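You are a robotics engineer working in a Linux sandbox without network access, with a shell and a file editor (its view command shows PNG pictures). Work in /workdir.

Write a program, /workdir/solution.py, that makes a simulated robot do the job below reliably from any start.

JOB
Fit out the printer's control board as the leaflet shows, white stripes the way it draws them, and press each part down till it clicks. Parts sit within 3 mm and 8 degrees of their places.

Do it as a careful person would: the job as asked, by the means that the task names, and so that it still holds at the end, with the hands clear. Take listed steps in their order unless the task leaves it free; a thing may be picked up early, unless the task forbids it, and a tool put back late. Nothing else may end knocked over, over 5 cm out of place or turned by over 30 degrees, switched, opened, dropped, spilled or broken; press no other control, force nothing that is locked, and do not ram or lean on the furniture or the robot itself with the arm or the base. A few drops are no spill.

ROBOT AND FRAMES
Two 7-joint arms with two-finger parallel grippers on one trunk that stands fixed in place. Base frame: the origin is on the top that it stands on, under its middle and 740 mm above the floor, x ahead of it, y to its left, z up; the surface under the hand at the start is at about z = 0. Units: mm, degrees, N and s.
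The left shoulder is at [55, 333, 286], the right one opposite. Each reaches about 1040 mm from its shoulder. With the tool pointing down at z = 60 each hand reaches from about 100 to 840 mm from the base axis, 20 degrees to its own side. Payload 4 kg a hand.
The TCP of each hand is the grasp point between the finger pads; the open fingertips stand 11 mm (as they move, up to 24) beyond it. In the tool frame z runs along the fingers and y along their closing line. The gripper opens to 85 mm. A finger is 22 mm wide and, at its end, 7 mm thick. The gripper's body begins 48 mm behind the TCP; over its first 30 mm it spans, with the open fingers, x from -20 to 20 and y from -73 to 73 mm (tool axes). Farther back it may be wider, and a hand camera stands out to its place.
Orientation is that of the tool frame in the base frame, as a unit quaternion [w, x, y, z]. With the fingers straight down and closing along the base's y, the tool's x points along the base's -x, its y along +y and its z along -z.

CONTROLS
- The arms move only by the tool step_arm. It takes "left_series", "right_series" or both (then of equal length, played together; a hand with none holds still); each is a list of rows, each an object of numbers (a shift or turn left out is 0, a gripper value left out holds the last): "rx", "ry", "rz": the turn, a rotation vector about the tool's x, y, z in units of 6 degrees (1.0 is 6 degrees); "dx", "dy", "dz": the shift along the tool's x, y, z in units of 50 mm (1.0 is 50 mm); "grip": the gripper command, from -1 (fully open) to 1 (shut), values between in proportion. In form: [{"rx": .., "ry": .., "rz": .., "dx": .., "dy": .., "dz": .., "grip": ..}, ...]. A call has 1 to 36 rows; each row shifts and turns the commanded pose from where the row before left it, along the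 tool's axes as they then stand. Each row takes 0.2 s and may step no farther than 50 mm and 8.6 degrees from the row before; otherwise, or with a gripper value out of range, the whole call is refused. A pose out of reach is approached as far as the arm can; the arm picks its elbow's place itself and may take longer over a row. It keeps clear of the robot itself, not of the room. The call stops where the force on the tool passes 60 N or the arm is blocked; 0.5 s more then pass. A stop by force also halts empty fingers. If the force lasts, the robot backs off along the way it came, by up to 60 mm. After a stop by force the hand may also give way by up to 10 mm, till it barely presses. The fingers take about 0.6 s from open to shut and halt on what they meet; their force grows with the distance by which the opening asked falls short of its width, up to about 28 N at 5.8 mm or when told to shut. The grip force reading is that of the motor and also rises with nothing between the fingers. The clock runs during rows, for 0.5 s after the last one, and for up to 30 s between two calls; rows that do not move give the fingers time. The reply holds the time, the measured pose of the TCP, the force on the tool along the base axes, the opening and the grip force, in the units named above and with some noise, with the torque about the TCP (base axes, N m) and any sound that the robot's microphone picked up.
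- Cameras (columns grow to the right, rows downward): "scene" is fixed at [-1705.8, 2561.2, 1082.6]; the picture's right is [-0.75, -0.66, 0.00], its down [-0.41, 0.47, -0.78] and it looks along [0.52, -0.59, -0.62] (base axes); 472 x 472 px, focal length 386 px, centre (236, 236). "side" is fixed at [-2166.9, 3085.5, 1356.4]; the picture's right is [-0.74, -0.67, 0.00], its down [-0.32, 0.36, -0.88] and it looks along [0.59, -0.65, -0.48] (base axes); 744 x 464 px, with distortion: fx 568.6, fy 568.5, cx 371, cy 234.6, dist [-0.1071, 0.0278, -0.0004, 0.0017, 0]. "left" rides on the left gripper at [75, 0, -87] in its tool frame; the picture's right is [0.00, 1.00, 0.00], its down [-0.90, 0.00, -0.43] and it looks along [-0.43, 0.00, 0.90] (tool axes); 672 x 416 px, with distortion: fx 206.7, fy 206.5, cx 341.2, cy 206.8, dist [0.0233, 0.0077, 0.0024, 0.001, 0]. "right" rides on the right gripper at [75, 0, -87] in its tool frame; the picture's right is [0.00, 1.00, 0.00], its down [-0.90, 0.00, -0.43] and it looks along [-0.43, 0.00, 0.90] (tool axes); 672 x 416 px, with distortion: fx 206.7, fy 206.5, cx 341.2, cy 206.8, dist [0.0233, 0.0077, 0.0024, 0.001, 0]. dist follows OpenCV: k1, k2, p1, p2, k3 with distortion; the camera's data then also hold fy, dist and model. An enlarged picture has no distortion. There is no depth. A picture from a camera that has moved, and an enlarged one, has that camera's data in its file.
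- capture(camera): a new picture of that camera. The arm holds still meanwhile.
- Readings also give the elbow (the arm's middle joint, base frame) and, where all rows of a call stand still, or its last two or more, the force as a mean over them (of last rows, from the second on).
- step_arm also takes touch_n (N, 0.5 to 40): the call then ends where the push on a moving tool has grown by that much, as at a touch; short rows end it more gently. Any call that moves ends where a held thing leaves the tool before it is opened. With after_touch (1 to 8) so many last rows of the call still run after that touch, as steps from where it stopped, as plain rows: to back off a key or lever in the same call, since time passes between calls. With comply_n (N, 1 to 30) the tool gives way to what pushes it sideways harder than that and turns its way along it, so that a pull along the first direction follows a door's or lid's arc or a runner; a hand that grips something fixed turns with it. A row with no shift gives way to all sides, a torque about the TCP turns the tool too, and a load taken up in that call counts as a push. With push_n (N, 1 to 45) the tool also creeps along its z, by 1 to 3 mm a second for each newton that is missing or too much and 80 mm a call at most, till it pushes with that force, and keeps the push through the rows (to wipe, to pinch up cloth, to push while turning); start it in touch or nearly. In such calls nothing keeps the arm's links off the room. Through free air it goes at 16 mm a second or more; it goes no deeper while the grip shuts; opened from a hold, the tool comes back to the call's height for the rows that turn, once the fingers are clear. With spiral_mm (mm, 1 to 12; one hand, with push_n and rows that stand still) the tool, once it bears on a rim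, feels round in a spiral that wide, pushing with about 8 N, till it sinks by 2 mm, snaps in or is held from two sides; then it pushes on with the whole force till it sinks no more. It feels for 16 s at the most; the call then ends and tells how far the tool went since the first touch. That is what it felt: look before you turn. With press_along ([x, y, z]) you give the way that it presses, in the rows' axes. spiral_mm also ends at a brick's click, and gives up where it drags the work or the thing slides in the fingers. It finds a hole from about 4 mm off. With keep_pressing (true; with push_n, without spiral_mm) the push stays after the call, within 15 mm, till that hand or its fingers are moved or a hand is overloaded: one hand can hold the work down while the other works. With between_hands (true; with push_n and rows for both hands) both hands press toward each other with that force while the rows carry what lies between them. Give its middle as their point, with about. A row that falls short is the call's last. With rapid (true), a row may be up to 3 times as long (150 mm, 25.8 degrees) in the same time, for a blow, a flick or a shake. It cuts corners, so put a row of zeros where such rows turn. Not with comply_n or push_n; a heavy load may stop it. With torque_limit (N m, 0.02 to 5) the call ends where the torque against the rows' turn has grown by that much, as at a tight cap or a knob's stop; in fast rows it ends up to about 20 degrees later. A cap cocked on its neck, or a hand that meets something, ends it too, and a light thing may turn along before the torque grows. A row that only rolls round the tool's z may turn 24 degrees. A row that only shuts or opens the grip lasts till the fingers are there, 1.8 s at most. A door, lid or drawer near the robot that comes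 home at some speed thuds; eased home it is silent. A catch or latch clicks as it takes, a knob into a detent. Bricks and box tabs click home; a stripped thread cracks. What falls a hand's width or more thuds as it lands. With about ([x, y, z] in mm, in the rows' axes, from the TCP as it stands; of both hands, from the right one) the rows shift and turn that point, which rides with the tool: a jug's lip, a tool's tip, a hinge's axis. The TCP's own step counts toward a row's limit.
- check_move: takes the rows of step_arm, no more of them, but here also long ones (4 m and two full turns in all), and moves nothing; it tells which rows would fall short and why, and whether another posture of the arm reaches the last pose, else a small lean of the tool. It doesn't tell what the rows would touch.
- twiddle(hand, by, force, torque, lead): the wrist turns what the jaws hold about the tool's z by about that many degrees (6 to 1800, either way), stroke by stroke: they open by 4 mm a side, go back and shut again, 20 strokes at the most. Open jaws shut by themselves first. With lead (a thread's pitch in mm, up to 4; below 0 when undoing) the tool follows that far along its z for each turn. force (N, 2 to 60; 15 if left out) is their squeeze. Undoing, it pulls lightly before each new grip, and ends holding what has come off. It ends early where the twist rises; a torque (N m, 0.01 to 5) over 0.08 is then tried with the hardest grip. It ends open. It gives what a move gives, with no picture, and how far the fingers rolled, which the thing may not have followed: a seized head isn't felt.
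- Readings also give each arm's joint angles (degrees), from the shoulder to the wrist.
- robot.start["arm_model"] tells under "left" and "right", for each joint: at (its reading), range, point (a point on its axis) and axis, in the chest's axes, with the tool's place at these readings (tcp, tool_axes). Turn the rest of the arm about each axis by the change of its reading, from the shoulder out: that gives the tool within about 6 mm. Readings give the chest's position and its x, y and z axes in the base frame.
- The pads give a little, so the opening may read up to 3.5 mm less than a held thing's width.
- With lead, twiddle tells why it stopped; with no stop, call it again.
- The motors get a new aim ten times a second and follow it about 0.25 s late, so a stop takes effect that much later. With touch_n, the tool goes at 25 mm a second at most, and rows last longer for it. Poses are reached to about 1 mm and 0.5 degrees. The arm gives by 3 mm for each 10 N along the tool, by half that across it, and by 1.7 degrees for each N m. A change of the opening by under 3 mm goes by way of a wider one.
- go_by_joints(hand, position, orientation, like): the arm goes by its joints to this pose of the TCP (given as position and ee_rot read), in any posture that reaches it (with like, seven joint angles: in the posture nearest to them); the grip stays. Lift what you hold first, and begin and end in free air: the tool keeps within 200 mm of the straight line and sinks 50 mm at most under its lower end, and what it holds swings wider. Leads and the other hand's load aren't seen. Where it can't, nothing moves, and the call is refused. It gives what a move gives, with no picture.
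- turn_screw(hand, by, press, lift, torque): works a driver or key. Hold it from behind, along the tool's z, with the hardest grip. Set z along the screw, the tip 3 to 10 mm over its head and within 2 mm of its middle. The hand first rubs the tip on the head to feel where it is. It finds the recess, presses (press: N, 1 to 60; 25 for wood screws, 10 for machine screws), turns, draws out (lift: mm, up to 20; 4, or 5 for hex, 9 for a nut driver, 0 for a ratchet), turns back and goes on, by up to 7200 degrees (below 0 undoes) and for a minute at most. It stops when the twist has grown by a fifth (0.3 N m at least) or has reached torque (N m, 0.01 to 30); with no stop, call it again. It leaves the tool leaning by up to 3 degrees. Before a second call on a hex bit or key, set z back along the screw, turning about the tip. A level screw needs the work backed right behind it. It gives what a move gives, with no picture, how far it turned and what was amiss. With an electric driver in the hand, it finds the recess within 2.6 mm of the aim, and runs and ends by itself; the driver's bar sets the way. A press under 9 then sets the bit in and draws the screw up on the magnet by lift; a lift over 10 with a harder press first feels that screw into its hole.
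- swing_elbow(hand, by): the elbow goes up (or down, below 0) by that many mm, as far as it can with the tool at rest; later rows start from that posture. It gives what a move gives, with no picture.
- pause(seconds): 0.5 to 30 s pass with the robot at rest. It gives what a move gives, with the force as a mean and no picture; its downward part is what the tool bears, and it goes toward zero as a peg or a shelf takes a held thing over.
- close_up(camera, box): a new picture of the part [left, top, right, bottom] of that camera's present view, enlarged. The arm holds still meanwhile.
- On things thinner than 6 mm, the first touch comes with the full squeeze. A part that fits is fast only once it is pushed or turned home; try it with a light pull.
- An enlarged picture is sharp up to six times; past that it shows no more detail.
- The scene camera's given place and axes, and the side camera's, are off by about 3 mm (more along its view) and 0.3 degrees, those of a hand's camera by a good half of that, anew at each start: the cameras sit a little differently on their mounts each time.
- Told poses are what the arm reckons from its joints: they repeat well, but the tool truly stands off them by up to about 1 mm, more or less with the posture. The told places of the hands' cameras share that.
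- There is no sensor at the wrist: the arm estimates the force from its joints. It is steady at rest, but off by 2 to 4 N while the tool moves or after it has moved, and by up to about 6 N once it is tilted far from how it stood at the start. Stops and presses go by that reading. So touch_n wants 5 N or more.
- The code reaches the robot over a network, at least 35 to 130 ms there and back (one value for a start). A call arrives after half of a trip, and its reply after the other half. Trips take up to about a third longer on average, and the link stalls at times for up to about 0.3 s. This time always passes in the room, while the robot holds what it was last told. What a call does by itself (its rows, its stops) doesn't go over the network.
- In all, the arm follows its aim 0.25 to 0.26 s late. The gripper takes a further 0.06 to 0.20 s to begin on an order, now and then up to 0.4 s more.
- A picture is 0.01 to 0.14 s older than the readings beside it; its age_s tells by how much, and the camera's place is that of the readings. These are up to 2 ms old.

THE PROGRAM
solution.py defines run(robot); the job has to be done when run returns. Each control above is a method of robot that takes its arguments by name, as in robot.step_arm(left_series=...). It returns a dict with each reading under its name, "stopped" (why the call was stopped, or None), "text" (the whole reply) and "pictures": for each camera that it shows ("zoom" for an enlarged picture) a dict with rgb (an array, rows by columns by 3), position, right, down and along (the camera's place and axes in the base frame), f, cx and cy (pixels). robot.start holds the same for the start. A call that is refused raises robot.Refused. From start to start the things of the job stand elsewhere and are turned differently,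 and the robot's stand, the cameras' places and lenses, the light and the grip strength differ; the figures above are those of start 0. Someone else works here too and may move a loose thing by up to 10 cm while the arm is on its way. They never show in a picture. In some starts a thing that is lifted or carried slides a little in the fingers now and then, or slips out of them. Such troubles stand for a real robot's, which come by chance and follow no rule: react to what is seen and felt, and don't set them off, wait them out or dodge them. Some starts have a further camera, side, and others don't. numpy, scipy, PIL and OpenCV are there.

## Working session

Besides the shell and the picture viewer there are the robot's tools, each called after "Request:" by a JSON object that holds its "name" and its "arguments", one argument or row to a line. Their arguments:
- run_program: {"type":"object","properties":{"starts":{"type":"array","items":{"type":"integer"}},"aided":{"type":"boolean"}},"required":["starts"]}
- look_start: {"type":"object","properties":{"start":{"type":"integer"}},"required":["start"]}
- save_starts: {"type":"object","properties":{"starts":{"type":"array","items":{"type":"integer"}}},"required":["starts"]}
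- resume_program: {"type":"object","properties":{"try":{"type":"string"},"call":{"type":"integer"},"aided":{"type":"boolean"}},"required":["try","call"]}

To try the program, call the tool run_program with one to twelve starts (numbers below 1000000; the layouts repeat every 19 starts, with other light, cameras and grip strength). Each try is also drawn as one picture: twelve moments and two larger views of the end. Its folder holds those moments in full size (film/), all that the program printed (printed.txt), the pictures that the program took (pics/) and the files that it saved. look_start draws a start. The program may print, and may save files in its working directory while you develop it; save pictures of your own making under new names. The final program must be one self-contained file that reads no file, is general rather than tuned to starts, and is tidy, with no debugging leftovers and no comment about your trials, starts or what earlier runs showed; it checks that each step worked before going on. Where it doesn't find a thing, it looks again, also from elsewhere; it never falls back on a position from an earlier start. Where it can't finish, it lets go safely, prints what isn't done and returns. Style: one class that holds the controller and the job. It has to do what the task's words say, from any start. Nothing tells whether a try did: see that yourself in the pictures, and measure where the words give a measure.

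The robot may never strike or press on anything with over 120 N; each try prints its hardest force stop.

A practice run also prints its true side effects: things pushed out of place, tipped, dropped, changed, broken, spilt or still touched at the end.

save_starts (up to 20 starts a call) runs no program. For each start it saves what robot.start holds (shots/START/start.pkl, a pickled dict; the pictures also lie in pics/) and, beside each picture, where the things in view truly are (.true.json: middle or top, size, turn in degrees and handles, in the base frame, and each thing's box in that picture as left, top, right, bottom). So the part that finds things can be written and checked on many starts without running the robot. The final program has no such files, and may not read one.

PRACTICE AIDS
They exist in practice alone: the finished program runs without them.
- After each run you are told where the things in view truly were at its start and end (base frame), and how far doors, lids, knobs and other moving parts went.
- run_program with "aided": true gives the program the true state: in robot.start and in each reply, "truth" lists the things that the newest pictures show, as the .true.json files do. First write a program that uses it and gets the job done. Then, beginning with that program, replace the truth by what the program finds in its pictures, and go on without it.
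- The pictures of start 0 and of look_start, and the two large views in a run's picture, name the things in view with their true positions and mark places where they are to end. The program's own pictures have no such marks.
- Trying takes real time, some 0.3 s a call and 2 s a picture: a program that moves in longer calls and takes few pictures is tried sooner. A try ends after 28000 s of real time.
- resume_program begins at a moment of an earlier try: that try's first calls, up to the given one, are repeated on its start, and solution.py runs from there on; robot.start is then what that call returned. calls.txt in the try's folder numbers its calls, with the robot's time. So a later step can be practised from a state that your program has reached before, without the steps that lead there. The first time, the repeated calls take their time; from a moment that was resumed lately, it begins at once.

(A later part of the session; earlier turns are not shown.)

```bash
cd /workdir && wc -l src/*.py && cat dev/build.sh && cat dev/t4.py && cat dev/z_run.py
```

```text
    97 src/a_geom.py
    86 src/b_models.py
   200 src/c_fit.py
   193 src/d_arm.py
   187 src/e_paint.py
   164 src/f_match.py
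   284 src/m_motion.py
    18 src/n_sight.py
   273 src/o_survey.py
   113 src/p_plan.py
   315 src/q_hands.py
    56 src/r_job.py
  1986 total
#!/bin/bash
# build.sh [dev files...]  -> solution.py
cd /workdir; cat src/[a-z]_*.py > solution.py; for f in "$@"; do cat dev/$f >> solution.py; done; python3 -m py_compile solution.py && python3 -c "import solution" && echo BUILT

def traced(name,fmt):
    fn=getattr(BoardFitter,name)
    def call(s,*a,**k):
        t0=time.time(); r=fn(s,*a,**k); m=fmt(s,r,*a,**k)
        if m: s.log(name,m,*(['(%.0fs)'%(time.time()-t0)] if time.time()-t0>8 else []))
        return r
    setattr(Dev,name,call)
def gdesc(p,g):
    T=p.kind.grasps.tools[g]; return 'w%.0f lean%.0f c%.1f'%(p.kind.grasps.widths[g],math.degrees(math.atan2(T[2,0],-T[2,2])),p.kind.grasps.costs[g])
def dd(A,B): return '%s %s'%((B-A)[:3,3].round(1),turn_between(A,B).round(1))
def _vo(s,hand,part,frame):
    v=BoardFitter.view_of(s,hand,part,frame); v.rec.update(part=part.name,prior=frame,fit=frame,scene=s.scene(),held=s.held[hand] and s.held[hand].taken); return v
Dev.view_of=_vo
def f_sight(s,r,hand,part,frame,*a):
    s.out[-1]['fit']=r.frame; return 'd%s f%.2f c%.2f'%(dd(frame,r.frame),r.firm,r.colours)
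traced('sight',f_sight)
def _ch(s,hand):
    L=s.held[hand]; b=L and L.taken; r=BoardFitter.check_hold(s,hand)
    if s.held[hand]: s.out[-1]['fit']=s.tool(hand)@L.hold; s.log('hold',r,dd(b,L.hold),'f%.2f'%L.firm,'' if L.stripe_seen else 'nostripe',L.part.name if not r else '')
    return r
Dev.check_hold=_ch
traced('press_in',lambda s,r,hand,seated,e:'%s at %s %s'%(r,(s.tool(hand)-seated)[:3,3].round(1),[l[:200] for l in s.state['text'].split('\n') if 'spiral' in l or 'felt' in l]))
traced('tips_over',lambda s,r,p,top,sh:'%s top %s shift %s z%s'%(r[0],top,sh,r[0] and r[1][:3,2]))
traced('nudge',lambda s,r,p:p.name)
traced('press_home',lambda s,r,*a:str(r))
def _cs(s,hand,part,clicked):
    n=len(s.out); BoardFitter.check_seat(s,hand,part,clicked); seat=s.board@part.seat@part.turned; F=LAST['r'][0]; s.out[n]['fit']=F
    s.log('seat',clicked,part.fitted,dd(seat,F),'f%.2f'%LAST['f'])
Dev.check_seat=_cs
_firm=firmness
def firmness(*a):
    LAST['f']=r=_firm(*a); return r
traced('plan',lambda s,r,part,*a,**k:'%s %s'%(part.name,r and '%s %s cost %.1f %s'%(r.hand,gdesc(part,r.grasp),r.cost,'SEAT' if r.stage is None else 'STAGE '+s.desc(part,r.stage))))
traced('travel',lambda s,r,hand,t:not r and 'FAILED %s %s z%s x%s from %s'%(hand,t[:3,3].round(),t[:3,2].round(2),t[:3,0].round(2),s.joints(hand).round()))
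traced('set_gap',lambda s,r,hand,g:g==0 and 'gap %.1f force %.0f F%s'%(s.gap(hand),s.state[hand+'_finger_force'],s.force(hand)))
traced('slide',lambda s,r,hand,t,pace=20,**k:(pace<=3 or not r) and '%s z%.1f err%s F%s %s'%(r,t[2,3],(s.tool(hand)-t)[:3,3].round(1),s.force(hand).round(),s.state['stopped'] or ''))
traced('find_board',lambda s,r,hand:'%s %s'%(r,s.board[:3,3]))
traced('survey',lambda s,r:'missing %s'%[p.name for p in s.parts if p.frame is None])
traced('look_again',lambda s,r,p:'%s %s'%(p.name,p.frame is not None))
traced('shun',lambda s,r,*a:'x') if 0 else 0
def _fit(s,p):
    s.log('=====',p.name,p.frame is not None and s.desc(p,p.frame)); r=BoardFitter.fit(s,p); s.log('FITTED' if r else 'NOT FITTED',p.name); s.save()
    if not r: s.failed.append(p.name); s.parts=[q for q in s.parts if q is not p]; s.lost.append(p)
    return True
Dev.fit=_fit
_refine=refine; LAST={}
def refine(*a,**k):
    LAST['r']=r=_refine(*a,**k); return r
def _cb(s,hand,point,size):
    B=s.board; r=BoardFitter.check_board(s,hand,point,size); F,sup=LAST['r']; s.out[-1].update(prior=B,board=F,scene=s.scene(),held=s.held[hand] and s.held[hand].hold)
    s.log('board',r,(carry(F@inverse(B),point)-point).round(1),'yaw %.2f z%.1f s%.2f'%(turn_between(B,F)[2],F[2,3],sup)); return r
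Dev.check_board=_cb
traced('review',lambda s,r:'done')
def body(f):
    f.work(); f.clear_up(); f.log('END',f.failed); print('not fitted',f.failed)


def run(robot):
    fitter = BoardFitter(robot)
    for stage in (fitter.work, fitter.clear_up):
        try:
            stage()
        except Exception as trouble:
            print(f'Had to break off: {trouble!r}')
    left = [part.name for part in fitter.parts if not part.fitted]
    print('Not fitted: ' + ', '.join(left) + '.' if left else 'All parts are fitted and have clicked.')
```

```bash
cd /workdir && cat src/f_match.py
```

```text
# ------------------------------------------------------------------ telling a part and its pose

PATCH, SPINS = 32, 36


def templates(shape):
    """How a model looks from all round: the axes of each look in its frame, and a mask for each paint."""
    heights = np.linspace(-1, 1, 242)[1:-1]
    around = np.arange(len(heights)) * math.pi * (3 - math.sqrt(5))
    level = np.sqrt(1 - heights ** 2)
    axes = np.array([aligning(Z, along) for along in np.column_stack([level * np.cos(around), level * np.sin(around), heights])])
    cell = np.linalg.norm(shape.size) / (PATCH - 3)
    line = (np.arange(PATCH) - (PATCH - 1) / 2) * cell
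    grid = np.stack([*np.meshgrid(line, line), np.full((PATCH, PATCH), -100)], -1).reshape(-1, 3)
    labels = []
    for look in axes:
        distance, which, _ = cast(shape, shape.middle + grid @ look.T, np.tile(look[:, 2], (len(grid), 1)))
        labels.append(np.where(np.isfinite(distance), np.array(shape.paints)[which], ''))
    return Record(axes=axes, cell=cell, masks={paint: (np.array(labels) == paint).astype(np.float32) for paint in set(shape.paints)})


def evidence(painted, usual):
    """How much more each pixel speaks for a paint than for the background, from -1 to 1.

    usual is how well the background explains each pixel, and NaN where nothing can be told.
    """
    return np.nan_to_num(np.log((painted + 0.1) / (usual + 0.1)) / math.log(11))


def likely_poses(view, point, kind, colour, count):
    """The poses near a point at which a part best explains a view, each with the area (mm2) that speaks for it."""
    looks, room = kind.templates, 6
    axes = aligning(view.pose[:3, 2], point - view.pose[:3, 3]) @ view.pose[:3, :3]
    side = PATCH + 2 * room
    line = (np.arange(3 * side) - (3 * side - 1) / 2) * looks.cell / 2
    pixels = project(view, point + np.stack(np.meshgrid(line, line), -1) @ axes[:, :2].T)
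    tones, usual = sample(view.tones, pixels), np.where(inside(view, pixels), sample(view.usual, pixels), np.nan)
    scores = 0.0
    for paint, masks in looks.masks.items():
        image = cv2.blur(evidence(share(tones, paint_of(paint, colour)), usual).astype(np.float32), (3, 3))
        spun = []
        for spin in range(SPINS):
            linear = 2 * turn(Z, 360 * spin / SPINS)[:2, :2]
            matrix = np.column_stack([linear, (3 * side - 1) / 2 - linear.sum(1) * (side - 1) / 2])
            spun.append(cv2.warpAffine(image, matrix, (side, side), flags=cv2.INTER_LINEAR | cv2.WARP_INVERSE_MAP))
        windows = np.lib.stride_tricks.sliding_window_view(np.array(spun), (PATCH, PATCH), (1, 2))
        scores = scores + windows.reshape(-1, PATCH * PATCH) @ masks.T
    scores = scores.reshape(SPINS, -1, len(looks.axes)) * looks.cell ** 2
    shifts, scores = scores.argmax(1).ravel(), scores.max(1).ravel()
    spins = np.array([axes @ turn(Z, 360 * spin / SPINS) for spin in range(SPINS)])
    rotations = (spins[:, None] @ looks.axes.transpose(0, 2, 1)).reshape(-1, 3, 3)
    ranks, found = scores + 0.05 * abs(scores.max()) * (abs(rotations[:, 2]).max(1) > 0.985), []
    while len(found) < count:
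        best = ranks.argmax()
        row, column = divmod(shifts[best], 2 * room + 1)
        middle = point + spins[best // len(looks.axes)] @ (column - room, row - room, 0) * looks.cell
        found.append((pose(middle - rotations[best] @ kind.looks.middle, rotations[best]), scores[best]))
        for same in kind.turns:
            ranks[np.einsum('nij,ij->n', rotations, rotations[best] @ same[:3, :3]) > 2.75] = -np.inf
    return found


def paint_match(view, shape, frame, colour, unexplained=0.0):
    """How well a view bears out a model at a pose: by its paints (-1 to 1), and by the shades of its faces (0 to 1).

    unexplained is the area (mm2) of the blob that the model should account for.
    """
    outline = project(view, carry(frame, shape.corners))
    grid = np.stack(np.meshgrid(*np.linspace(outline.min(0), outline.max(0), 60).T), -1)
    rays = rays_through(view, grid).reshape(-1, 3) @ frame[:3, :3]
    distance, which, face = cast(shape, carry(inverse(frame), view.pose[:3, 3]), rays)
    tones, usual = sample(view.tones, grid).reshape(-1, 3), sample(view.usual, grid).ravel()
    seen = np.isfinite(distance + usual) & inside(view, grid).ravel()
    if seen.sum() < 20:
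        return 0.0, 0.0
    tones, usual, which, face = tones[seen], usual[seen], which[seen], face[seen]
    paints, index = np.unique(shape.paints, return_inverse=True)
    speaking = sum(evidence(share(tones[index[which] == k], paint_of(paint, colour)), usual[index[which] == k]).sum()
                   for k, paint in enumerate(paints))
    cell = np.ptp(outline, axis=0).prod() * (pixel_size(view, carry(frame, shape.middle)) / 59) ** 2
    possible = max(evidence(1.0, usual).sum(), unexplained / cell, 0.3 * len(usual))
    tops = np.unique(shape.high[:, 2], return_inverse=True)[1]
    groups = np.unique((tops[which] * len(paints) + index[which]) * 6 + face, return_inverse=True)[1]
    shades = np.log(tones[:, 2] + 0.1)
    means = np.bincount(groups, shades) / np.bincount(groups)
    return max(-1.0, speaking / possible), means[groups].var() / (shades.var() + 0.003)


def own_colour(view, shape, frame, colour):
    """How well a colour suits the faces of a model that bear the part's own, from 0 to 1; 0 where few of them show."""
    outline = project(view, carry(frame, shape.corners))
    grid = np.stack(np.meshgrid(*np.linspace(outline.min(0), outline.max(0), 60).T), -1)
    distance, which, _ = cast(shape, carry(inverse(frame), view.pose[:3, 3]), rays_through(view, grid).reshape(-1, 3) @ frame[:3, :3])
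    own = np.isfinite(distance) & (np.array(shape.paints)[which] == 'own')
    return float(share(sample(view.tones, grid).reshape(-1, 3)[own], colour).mean()) if own.sum() > 400 else 0.0


def blob_near(view, point):
    """The pixels of what the background doesn't explain at a point, thin lines left out."""
    pixel = pixel_size(view, point)
    disc = cv2.getStructuringElement(cv2.MORPH_ELLIPSE, (int(2.2 / pixel) | 1,) * 2)
    mask = cv2.morphologyEx(((view.usual < 0.5) & view.ground).astype(np.uint8), cv2.MORPH_OPEN, disc)
    patches = ndimage.label(cv2.morphologyEx(mask, cv2.MORPH_CLOSE, disc))[0]
    rows, columns = np.nonzero(patches)
    nearness = np.exp(-np.square((np.column_stack([columns, rows]) - project(view, point)) * pixel / 12).sum(1))
    weights = np.bincount(patches[rows, columns], nearness, minlength=1) * pixel ** 2
    return (patches == weights.argmax()) & (weights.max() > 3)


def laid_flat(kind, frame):
    """The nearest pose at which a face of a part's body is level."""
    up = abs(frame[2, :3]).argmax()
    rotation = aligning(frame[:3, up] * np.sign(frame[2, up]), Z) @ frame[:3, :3]
    return pose(carry(frame, kind.body.middle) - rotation @ kind.body.middle, rotation)


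def look_alikes(kind, frame):
    """The poses at which a part's body has about the same outline as at this one."""
    body, rotations = kind.body, []
    for other in Rotation.create_group('O').as_matrix():
        fresh = not any(np.allclose(other, known @ same[:3, :3]) for known in rotations for same in kind.turns)
        if fresh and np.allclose(abs(other) @ body.size, body.size, rtol=0.2):
            rotations.append(other)
    return [frame @ pose(body.middle - rotation @ body.middle, rotation) for rotation in rotations]


def stripe_turn(view, kind, frame):
    """The turn about its z that puts a part's stripe where a view shows it, or None where no stripe shows."""
    stripe = kind.looks.paints.index('white')
    shares = np.stack(np.meshgrid(np.linspace(0.2, 0.8, 9), (0.35, 0.5, 0.65), 1.0), -1)[:, :, 0]
    spots = kind.looks.low[stripe] + shares * (kind.looks.high - kind.looks.low)[stripe]
    if angle(frame[:3, 2], view.pose[:3, 3] - frame[:3, 3]) > 75:
        return None
    turns = [pose(rotation=turn(Z, yaw)) for yaw in range(0, 360, 90 if np.ptp(kind.body.size[:2]) < 1 else 180)]
    whiteness = np.array([np.median(sample(view.rgb, project(view, carry(frame @ one, spots))).min(-1)) for one in turns])
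    return turns[whiteness.argmax()] if whiteness.max() > 1.1 * np.sort(whiteness)[-2] else None


def squeezed(kind, hold):
    """How a part that lay at a pose in the tool's frame sits once the pads have shut on it."""
    across = abs(hold[1, :3]).argmax()
    rotation = aligning(hold[:3, across] * np.sign(hold[1, across]), Y) @ hold[:3, :3]
    return pose(carry(hold, kind.body.middle) * (1, 0, 1) - rotation @ kind.body.middle, rotation)


def fit_in_fingers(view, kind, hold):
    """A held part's pose in the tool's frame, and how firm that fit is. hold is where it was; it may have slid since."""
    local = Record(**{**vars(view), 'pose': inverse(view.tool) @ view.pose})
    fingers, middle = [(finger_model(view.gap), pose())], carry(hold, kind.body.middle)

    def fitted(frame, freedom, reaches):
        frame = refine([local], kind.looks, frame, freedom, reaches, fingers)[0]
        return frame, firmness(local, kind.looks, frame, fingers)

    kept = fitted(hold, (0.25, 0.25, 0.25, 0.3, 0.3, 0.3), (0.8, 0.6, 0.4))
    if kept[1] > 0.8:
        return kept
    across = unit(np.cross(Y, middle - local.pose[:3, 3]))
    slid = [fitted(pose(middle + shift * across, turn(Y, lean)) @ shifted(hold, -middle), (2, 0.5, 2, 1, 8, 1), (2, 1.2, 0.7, 0.4))
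            for shift in (0, -2, 2, -4.5, 4.5, -7, 7) for lean in (0, -12, 12, -25, 25)]
    slid = max(slid, key=lambda one: one[1] - 0.008 * apart(hold, one[0])[0] - 0.002 * apart(hold, one[0])[1])
    return slid if slid[1] > kept[1] + 0.15 else kept
```

```bash
cd /workdir && cat src/q_hands.py
```

```text
    # -------------------------------------------------------------- checking from close by

    def view_of(self, hand, part, frame):
        """A close picture of where a part should be."""
        looks = part.kind.looks
        return self.explain(self.look_at(hand, carry(frame, looks.middle + (looks.size + 14) * (CORNERS - 0.5))), [part])

    def sight(self, hand, part, frame, reach=2.5):
        """Fits the pose of a part that lies within reach of a pose to a new picture. Gives the pose and how firm the fit is."""
        kind, view = part.kind, self.view_of(hand, part, frame)
        occluders, answers = view.occluders + self.scenery(), []

        def answer(start, flat):
            if flat and apart(start, laid_flat(kind, start))[1] > 12:
                return
            start = self.settle(kind, laid_flat(kind, start), view.pose[:3, 3], 4) if flat else start
            result = refine([view], kind.looks, start, (2, 2, 0.3, 0.2, 0.2, 5) if flat else (2, 2, 2, 5, 5, 5),
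                            np.geomspace(reach, 0.4, 5), occluders)[0]
            answers.append(Record(frame=result, flat=flat, firm=firmness(view, kind.looks, result, occluders),
                                  colours=paint_match(view, kind.looks, result, part.colour)[0]))

        answer(frame, True)
        if not answers or answers[0].firm < 0.8:
            answer(frame, False)
            answer(answers[-1].frame, True)
            stripe = stripe_turn(view, kind, frame) if 'white' in kind.looks.paints else None
            if stripe is not None and apart(stripe, pose())[1] > 1:
                answer(frame @ stripe, True)
        return max(answers, key=lambda one: one.firm + 0.12 * one.flat)

    def look_again(self, part):
        """Forgets where a part lay, and looks for it at that place."""
        self.lost_at, part.last, part.frame = carry(part.frame, part.kind.looks.middle), part.frame, None
        self.examine(self.lost_at, [part])

    def still_held(self, hand):
        """Tells whether the fingers still hold something, and takes the part for lost if they don't."""
        load = self.held[hand]
        if load and self.gap(hand) < 0.3 * load.gap:
            x, y, _ = carry(self.tool(hand) @ load.hold, load.part.kind.looks.middle)
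            self.lost_at = self.places[abs(PLAN_Y - y).argmin(), abs(PLAN_X - x).argmin()]
            self.held[hand], self.dropped = None, True
        return self.held[hand] is not None

    def check_hold(self, hand):
        """Sees how the held part sits in the fingers. Tells whether it is the part and the hold that were reckoned with."""
        if not self.still_held(hand):
            return False
        load = self.held[hand]
        part, kind, before = load.part, load.part.kind, load.hold
        view = self.view_of(hand, part, self.tool(hand) @ before)
        hold, load.firm = fit_in_fingers(view, kind, load.taken)
        load.known = load.firm > 0.35
        if not load.known:
            return False
        shown = max((other for other in self.parts if other.kind is kind and not other.fitted),
                    key=lambda other: own_colour(view, kind.looks, view.tool @ hold, other.colour) + 0.25 * (other is part))
        if shown is not part:
            part.frame, shown.frame, load.part = shown.frame, None, shown
        stripe = stripe_turn(view, kind, view.tool @ hold) if 'white' in kind.looks.paints else pose()
        load.hold, load.stripe_seen = hold if stripe is None else hold @ stripe, stripe is not None
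        if apart(load.taken, load.hold)[0] > 1 or apart(load.taken, load.hold)[1] > 1:
            load.taken = load.hold
        distance, turned = apart(before, load.hold)
        return shown is part and distance < 4 and turned < 8

    def check_board(self, hand, point, size):
        """Fits the board's pose to a picture of the patch round a point. Tells whether the board is still there."""
        fitted = [part for part in self.parts if part.fitted]
        view = self.explain(self.look_at(hand, point + size * (CORNERS - 0.5) * (1, 1, 0)), fitted)
        frame, support = refine([view], self.board_model(), self.board, (2, 2, 0.5, 0.1, 0.1, 0.7), (3, 2, 1.5, 1, 0.6), view.occluders)
        if support > 0.45:
            self.place_board(pose(frame[:3, 3], aligning(frame[:3, 2], Z) @ frame[:3, :3]))
        return support > 0.45

    def find_board(self, hand):
        """Looks for the board from higher up, after it has been moved."""
        for _ in range(2):
            self.slide(hand, self.backed_off(self.aim[hand], 70))
            column, row = project(self.camera(hand, self.tool(hand)), self.board[:3, 3]).clip((210, 130), (462, 286))
            view = self.explain(self.zoom(hand, (column - 210, row - 130, column + 210, row + 130)))
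            frame = self.find_flat([view], self.board_model())
            if frame is not None:
                self.place_board(frame)
                return True
        return False

    # -------------------------------------------------------------- picking up and setting down

    def pick(self, part):
        """Takes a part up in a hold that leads on to its seat."""
        move = self.plan(part, self.reach_costs(part, part.frame), part.frame[:3, 3])
        if move is None:
            self.nudge(part)
            self.look_again(part)
            return
        hand, grasp, width = move.hand, part.kind.grasps.tools[move.grasp], part.kind.grasps.widths[move.grasp]
        planned, hover = part.frame, self.backed_off(part.frame @ grasp, HOVER)
        self.use(hand)
        self.set_gap(hand, width + PLAY)
        if not self.travel(hand, hover):
            self.shun(part, hand, grasp)
            return
        for distance, pace, reach in ((18, 10, 2.5), (0, 3, 1.2)):
            seen = self.sight(hand, part, part.frame, reach)
            gone = seen.firm < 0.4 or seen.firm + seen.colours < 0.75
            part.frame = part.frame if gone else seen.frame
            off, turned = apart(planned, part.frame)
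            if gone or off > 4 or turned > 8:
                self.slide(hand, hover)
                if gone:
                    self.look_again(part)
                return
            target = self.backed_off(part.frame @ grasp, distance)
            above = lowest(target, fingertip_corners(width)) - lowest(part.frame, part.kind.solid.corners)
            if not self.slide(hand, shifted(target, -(above + 0.7) * (above < 1.2) * Z), pace, touch_n=8):
                break
        if apart(part.frame @ grasp, self.tool(hand))[0] < 3 and self.take(hand, part, width):
            return
        self.slide(hand, self.backed_off(self.aim[hand], HOVER), 10)
        self.shun(part, hand, grasp)
        self.look_again(part)

    def take(self, hand, part, width):
        """Shuts the fingers on a part and lifts it. Tells whether they met it."""
        self.set_gap(hand, 0)
        if not -4.5 < self.gap(hand) - width < 2.5:
            self.set_gap(hand, width + PLAY)
            return False
        hold = squeezed(part.kind, inverse(self.tool(hand)) @ part.frame)
        self.held[hand] = Record(part=part, hold=hold, taken=hold, width=width, gap=self.gap(hand), origin=part.frame,
                                 known=True, firm=1.0, stripe_seen=False, misses=0)
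        part.frame = None
        if self.slide(hand, shifted(self.aim[hand], 8 * Z), 4):
            self.slide(hand, self.backed_off(self.aim[hand], HOVER - 8), 10)
        self.check_hold(hand)
        return True

    def let_go(self, hand):
        """Takes the push off a part that has been set down, opens the fingers and draws them out."""
        load, here = self.held[hand], self.tool(hand)
        load.part.frame = here @ load.hold
        self.slide(hand, shifted(here, (self.aim[hand][:3, 3] - here[:3, 3]).clip(-0.8, 0.8)), 2)
        self.set_gap(hand, load.width + PLAY)
        self.held[hand] = None
        self.slide(hand, self.backed_off(self.aim[hand], 12), 4)
        self.slide(hand, self.backed_off(self.aim[hand], HOVER - 12), 12)

    def set_down(self, hand, frame):
        """Sets the held part down on the bench at a pose, and sees how it has come to rest."""
        load = self.held[hand]
        part, known = load.part, load.known
        if not self.travel(hand, self.backed_off(frame @ inverse(load.hold), HOVER)):
            self.shun(part, hand, inverse(load.hold))
            load.misses += 1
            return
        if known and not self.check_hold(hand):
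            return
        target = frame @ inverse(load.hold)
        if self.slide(hand, shifted(target, (6 if known else 25) * Z), 10):
            self.slide(hand, shifted(target, -(1.5 if known else 15) * Z), 1.5, touch_n=6)
        if self.still_held(hand):
            self.let_go(hand)
            seen = self.sight(hand, part, frame)
            part.frame, part.staged = seen.frame, part.staged + 1
            if seen.firm < 0.6 or not known:
                self.look_again(part)

    def put_aside(self, hand):
        """Sets the held part down at a free place, lying as it lay before."""
        load = self.held[hand]
        rest = laid_flat(load.part.kind, load.origin)
        places = [shifted(rest, spot - (*rest[:2, 3], lowest(rest, load.part.kind.solid.corners)))
                  for spot in self.free_spots(load.part, self.tool(hand)[:3, 3])[:6]] + [load.origin]
        self.set_down(hand, places[load.misses % len(places)])

    # -------------------------------------------------------------- fitting

    def deliver(self, hand):
        """Brings the held part to its seat or, where this hold doesn't serve, to the bench."""
        load, here = self.held[hand], self.tool(hand)[:3, 3]
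        part, tools, held = load.part, load.part.kind.grasps.tools, inverse(load.hold)
        unlike = np.linalg.norm(tools[:, :3, 3] - held[:3, 3], axis=1) + 25 * np.linalg.norm(tools[:, :3, :3] - held[:3, :3], axis=(1, 2))
        unlike -= unlike.min()
        first = np.where(np.outer([one == hand for one in HANDS], unlike < 2), unlike, np.inf)
        move = self.plan(part, first, here, seat=load.misses < 2) if load.known and load.misses < 5 else None
        if move is None:
            self.put_aside(hand)
        elif move.stage is not None:
            self.set_down(hand, move.stage)
        else:
            self.insert(hand, move.turned)

    def insert(self, hand, turned):
        """Lines the held part up over its seat by sight, presses it down till it clicks, and lets it go."""
        load = self.held[hand]
        part, entry = load.part, load.part.kind.entry

        def over_seat(height):
            return shifted(self.board @ part.seat @ turned @ inverse(load.hold), height * Z)

        hover = self.backed_off(over_seat(entry + 6), HOVER - 10)
        if not self.travel(hand, hover):
            load.misses += 1
            return
        if not self.check_board(hand, self.board[:3, 3] + PCB_TOP * Z, 200):
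            load.misses += not self.find_board(hand)
            return
        if not self.check_hold(hand):
            return
        clicked, height = False, math.inf
        if (load.stripe_seen and self.slide(hand, over_seat(entry + 5), 10, touch_n=10) and self.check_hold(hand)
                and self.check_board(hand, carry(self.board, part.seat[:3, 3]), 110 + 0.5 * part.kind.body.size[0])):
            self.slide(hand, over_seat(entry + 2), 2)
            clicked = self.press_in(hand, over_seat(0), entry)
            height = self.tool(hand)[2, 3] - over_seat(0)[2, 3]
        if not self.still_held(hand):
            return
        if clicked or height < entry - 1.5:
            self.let_go(hand)
            part.turned = turned
            self.check_seat(hand, part, clicked)
        else:
            load.misses += 1
            if self.slide(hand, over_seat(entry + 5), 4):
                self.slide(hand, hover)

    def press_in(self, hand, seated, entry):
        """Presses the held part down, and feels round for the way in if it doesn't go. Tells whether it clicked."""
        self.sounds.clear()
        for depth in (entry - 7, min(entry - 11, -4), -8):
            if not self.slide(hand, shifted(seated, depth * Z), 2) or 'snap' in self.sounds or self.force(hand)[2] > 14:
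                break
        if 'snap' not in self.sounds and self.still_held(hand):
            self.slide(hand, self.tool(hand), 4)
            self.state = self.heed(self.robot.step_arm(
                **{hand + '_series': [{'dz': 0.0}] * 3}, push_n=22, spiral_mm=2.5, press_along=(-self.tool(hand)[2, :3]).tolist()))
            self.aim[hand] = self.tool(hand)
        return self.sounds[-1:] == ['snap']

    def tips_over(self, part, top, shift):
        """Brings shut fingertips over a point on a part's top, with room to move on by a shift.

        Gives the hand and the pose at which it touches that point, or None twice.
        """
        axes = [self.board[:3, :3] @ turn(Z, yaw) @ DOWN @ turn(Y, lean) for yaw in range(0, 360, 30) for lean in range(-45, 46, 15)]
        tools = np.array([pose(top - rotation @ (-np.sign(rotation[2, 0].round(3)) * PAD_WIDTH / 2, 0, fingertip(0)), rotation)
                          for rotation in axes])
        obstacles, shut, choices = self.obstacles(without=[part]), np.zeros(len(tools)), []
        fingers = 4 * np.maximum(*(self.finger_costs(pose(by) @ tools, shut, obstacles, 0) for by in (0 * Z, shift)))
        for hand in HANDS:
            costs = fingers + self.arm_costs(hand, tools, obstacles) + [apart(tool, self.tool(hand))[1] / 180 for tool in tools]
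            choices += [(cost + (hand != self.working), hand, k) for k, cost in enumerate(costs) if np.isfinite(cost)]
        for _, hand, k in sorted(choices)[:3]:
            self.use(hand)
            self.set_gap(hand, 0)
            if self.travel(hand, self.backed_off(tools[k], HOVER - 10)):
                self.slide(hand, shifted(tools[k], 7 * Z), 10, touch_n=10)
                return hand, tools[k]
        return None, None

    def tips_away(self, hand):
        self.slide(hand, shifted(self.tool(hand), 7 * Z), 4)
        self.slide(hand, self.backed_off(self.aim[hand], HOVER - 10))

    def nudge(self, part):
        """Draws a part that the fingers can't get round to a freer place, with their shut tips on its top."""
        part.nudged += 1
        solid, obstacles, choices = part.kind.solid, self.obstacles(without=[part]), []
        top = carry(part.frame, part.kind.body.middle)
        top = top + (100 - cast(solid, carry(inverse(part.frame), top + 100 * Z), -part.frame[2:3, :3])[0][0]) * Z
        for way in (turn(Z, yaw)[:, 0] for yaw in range(0, 360, 30)):
            room = clearance(solids(solid, [shifted(part.frame, step * way + 2.5 * Z) for step in range(0, 25, 3)], 0.0), obstacles)
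            length = 3 * (np.argmin(np.append(room >= min(0, room[0] - 0.3), False)) - 1)
            if length > 5:
                cost = (self.reach_costs(part, shifted(part.frame, length * way)) + part.kind.grasps.costs).min()
                choices.append((min(cost, 20) - length / 10 + 0.5 * part.nudged * self.random.normal(), length * way))
        for _, shift in sorted(choices, key=lambda choice: choice[0])[:3]:
            hand, tool = self.tips_over(part, top, shift)
            if hand:
                self.slide(hand, shifted(tool, -3 * Z), 2, touch_n=8)
                self.slide(hand, shifted(self.aim[hand], shift), 3)
                self.tips_away(hand)
                self.set_gap(hand, 40)
                part.frame = shifted(part.frame, shift / 2)
                return

    def press_home(self, part):
        """Presses a part that stands in its seat down with the shut fingertips. Tells whether it clicked."""
        hand, tool = self.tips_over(part, carry(part.frame, part.kind.solid.high[:, 2].max() * Z), -4 * Z)
        if hand is None:
            return False
        self.sounds.clear()
        for depth in (7, 11, 15, 19):
            if not self.slide(hand, shifted(tool, -depth * Z), 2) or 'snap' in self.sounds or self.force(hand)[2] > 30:
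                break
        self.tips_away(hand)
        return self.sounds[-1:] == ['snap']

    def check_seat(self, hand, part, clicked):
        """Sees whether a part that has been let go sits in its place, and presses it home if it hasn't just clicked."""
        seat, looks = self.board @ part.seat @ part.turned, part.kind.looks
        clicked, before, part.fitted = clicked and self.sounds[-1:] != ['pop'], part.fitted, False
        view = self.view_of(hand, part, seat)
        occluders = view.occluders + self.scenery()
        frames = [refine([view], looks, shifted(seat, height * Z), (1, 1, 1, 2, 2, 2), (1.5, 1, 0.6, 0.4), occluders)[0]
                  for height in (0, 2, 4)[:1 if clicked else 3]]
        part.frame = max(frames, key=lambda frame: firmness(view, looks, frame, occluders))
        offset, firm = part.frame[:3, 3] - seat[:3, 3], firmness(view, looks, part.frame, occluders)
        in_place = np.linalg.norm(offset[:2]) < 2 and apart(seat, part.frame)[1] < 7 and firm > (0.25 if clicked else 0.5)
        if in_place and (clicked or self.press_home(part) or before):
            part.fitted, part.frame = True, seat
        elif firm < 0.5:
            self.look_again(part)
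```

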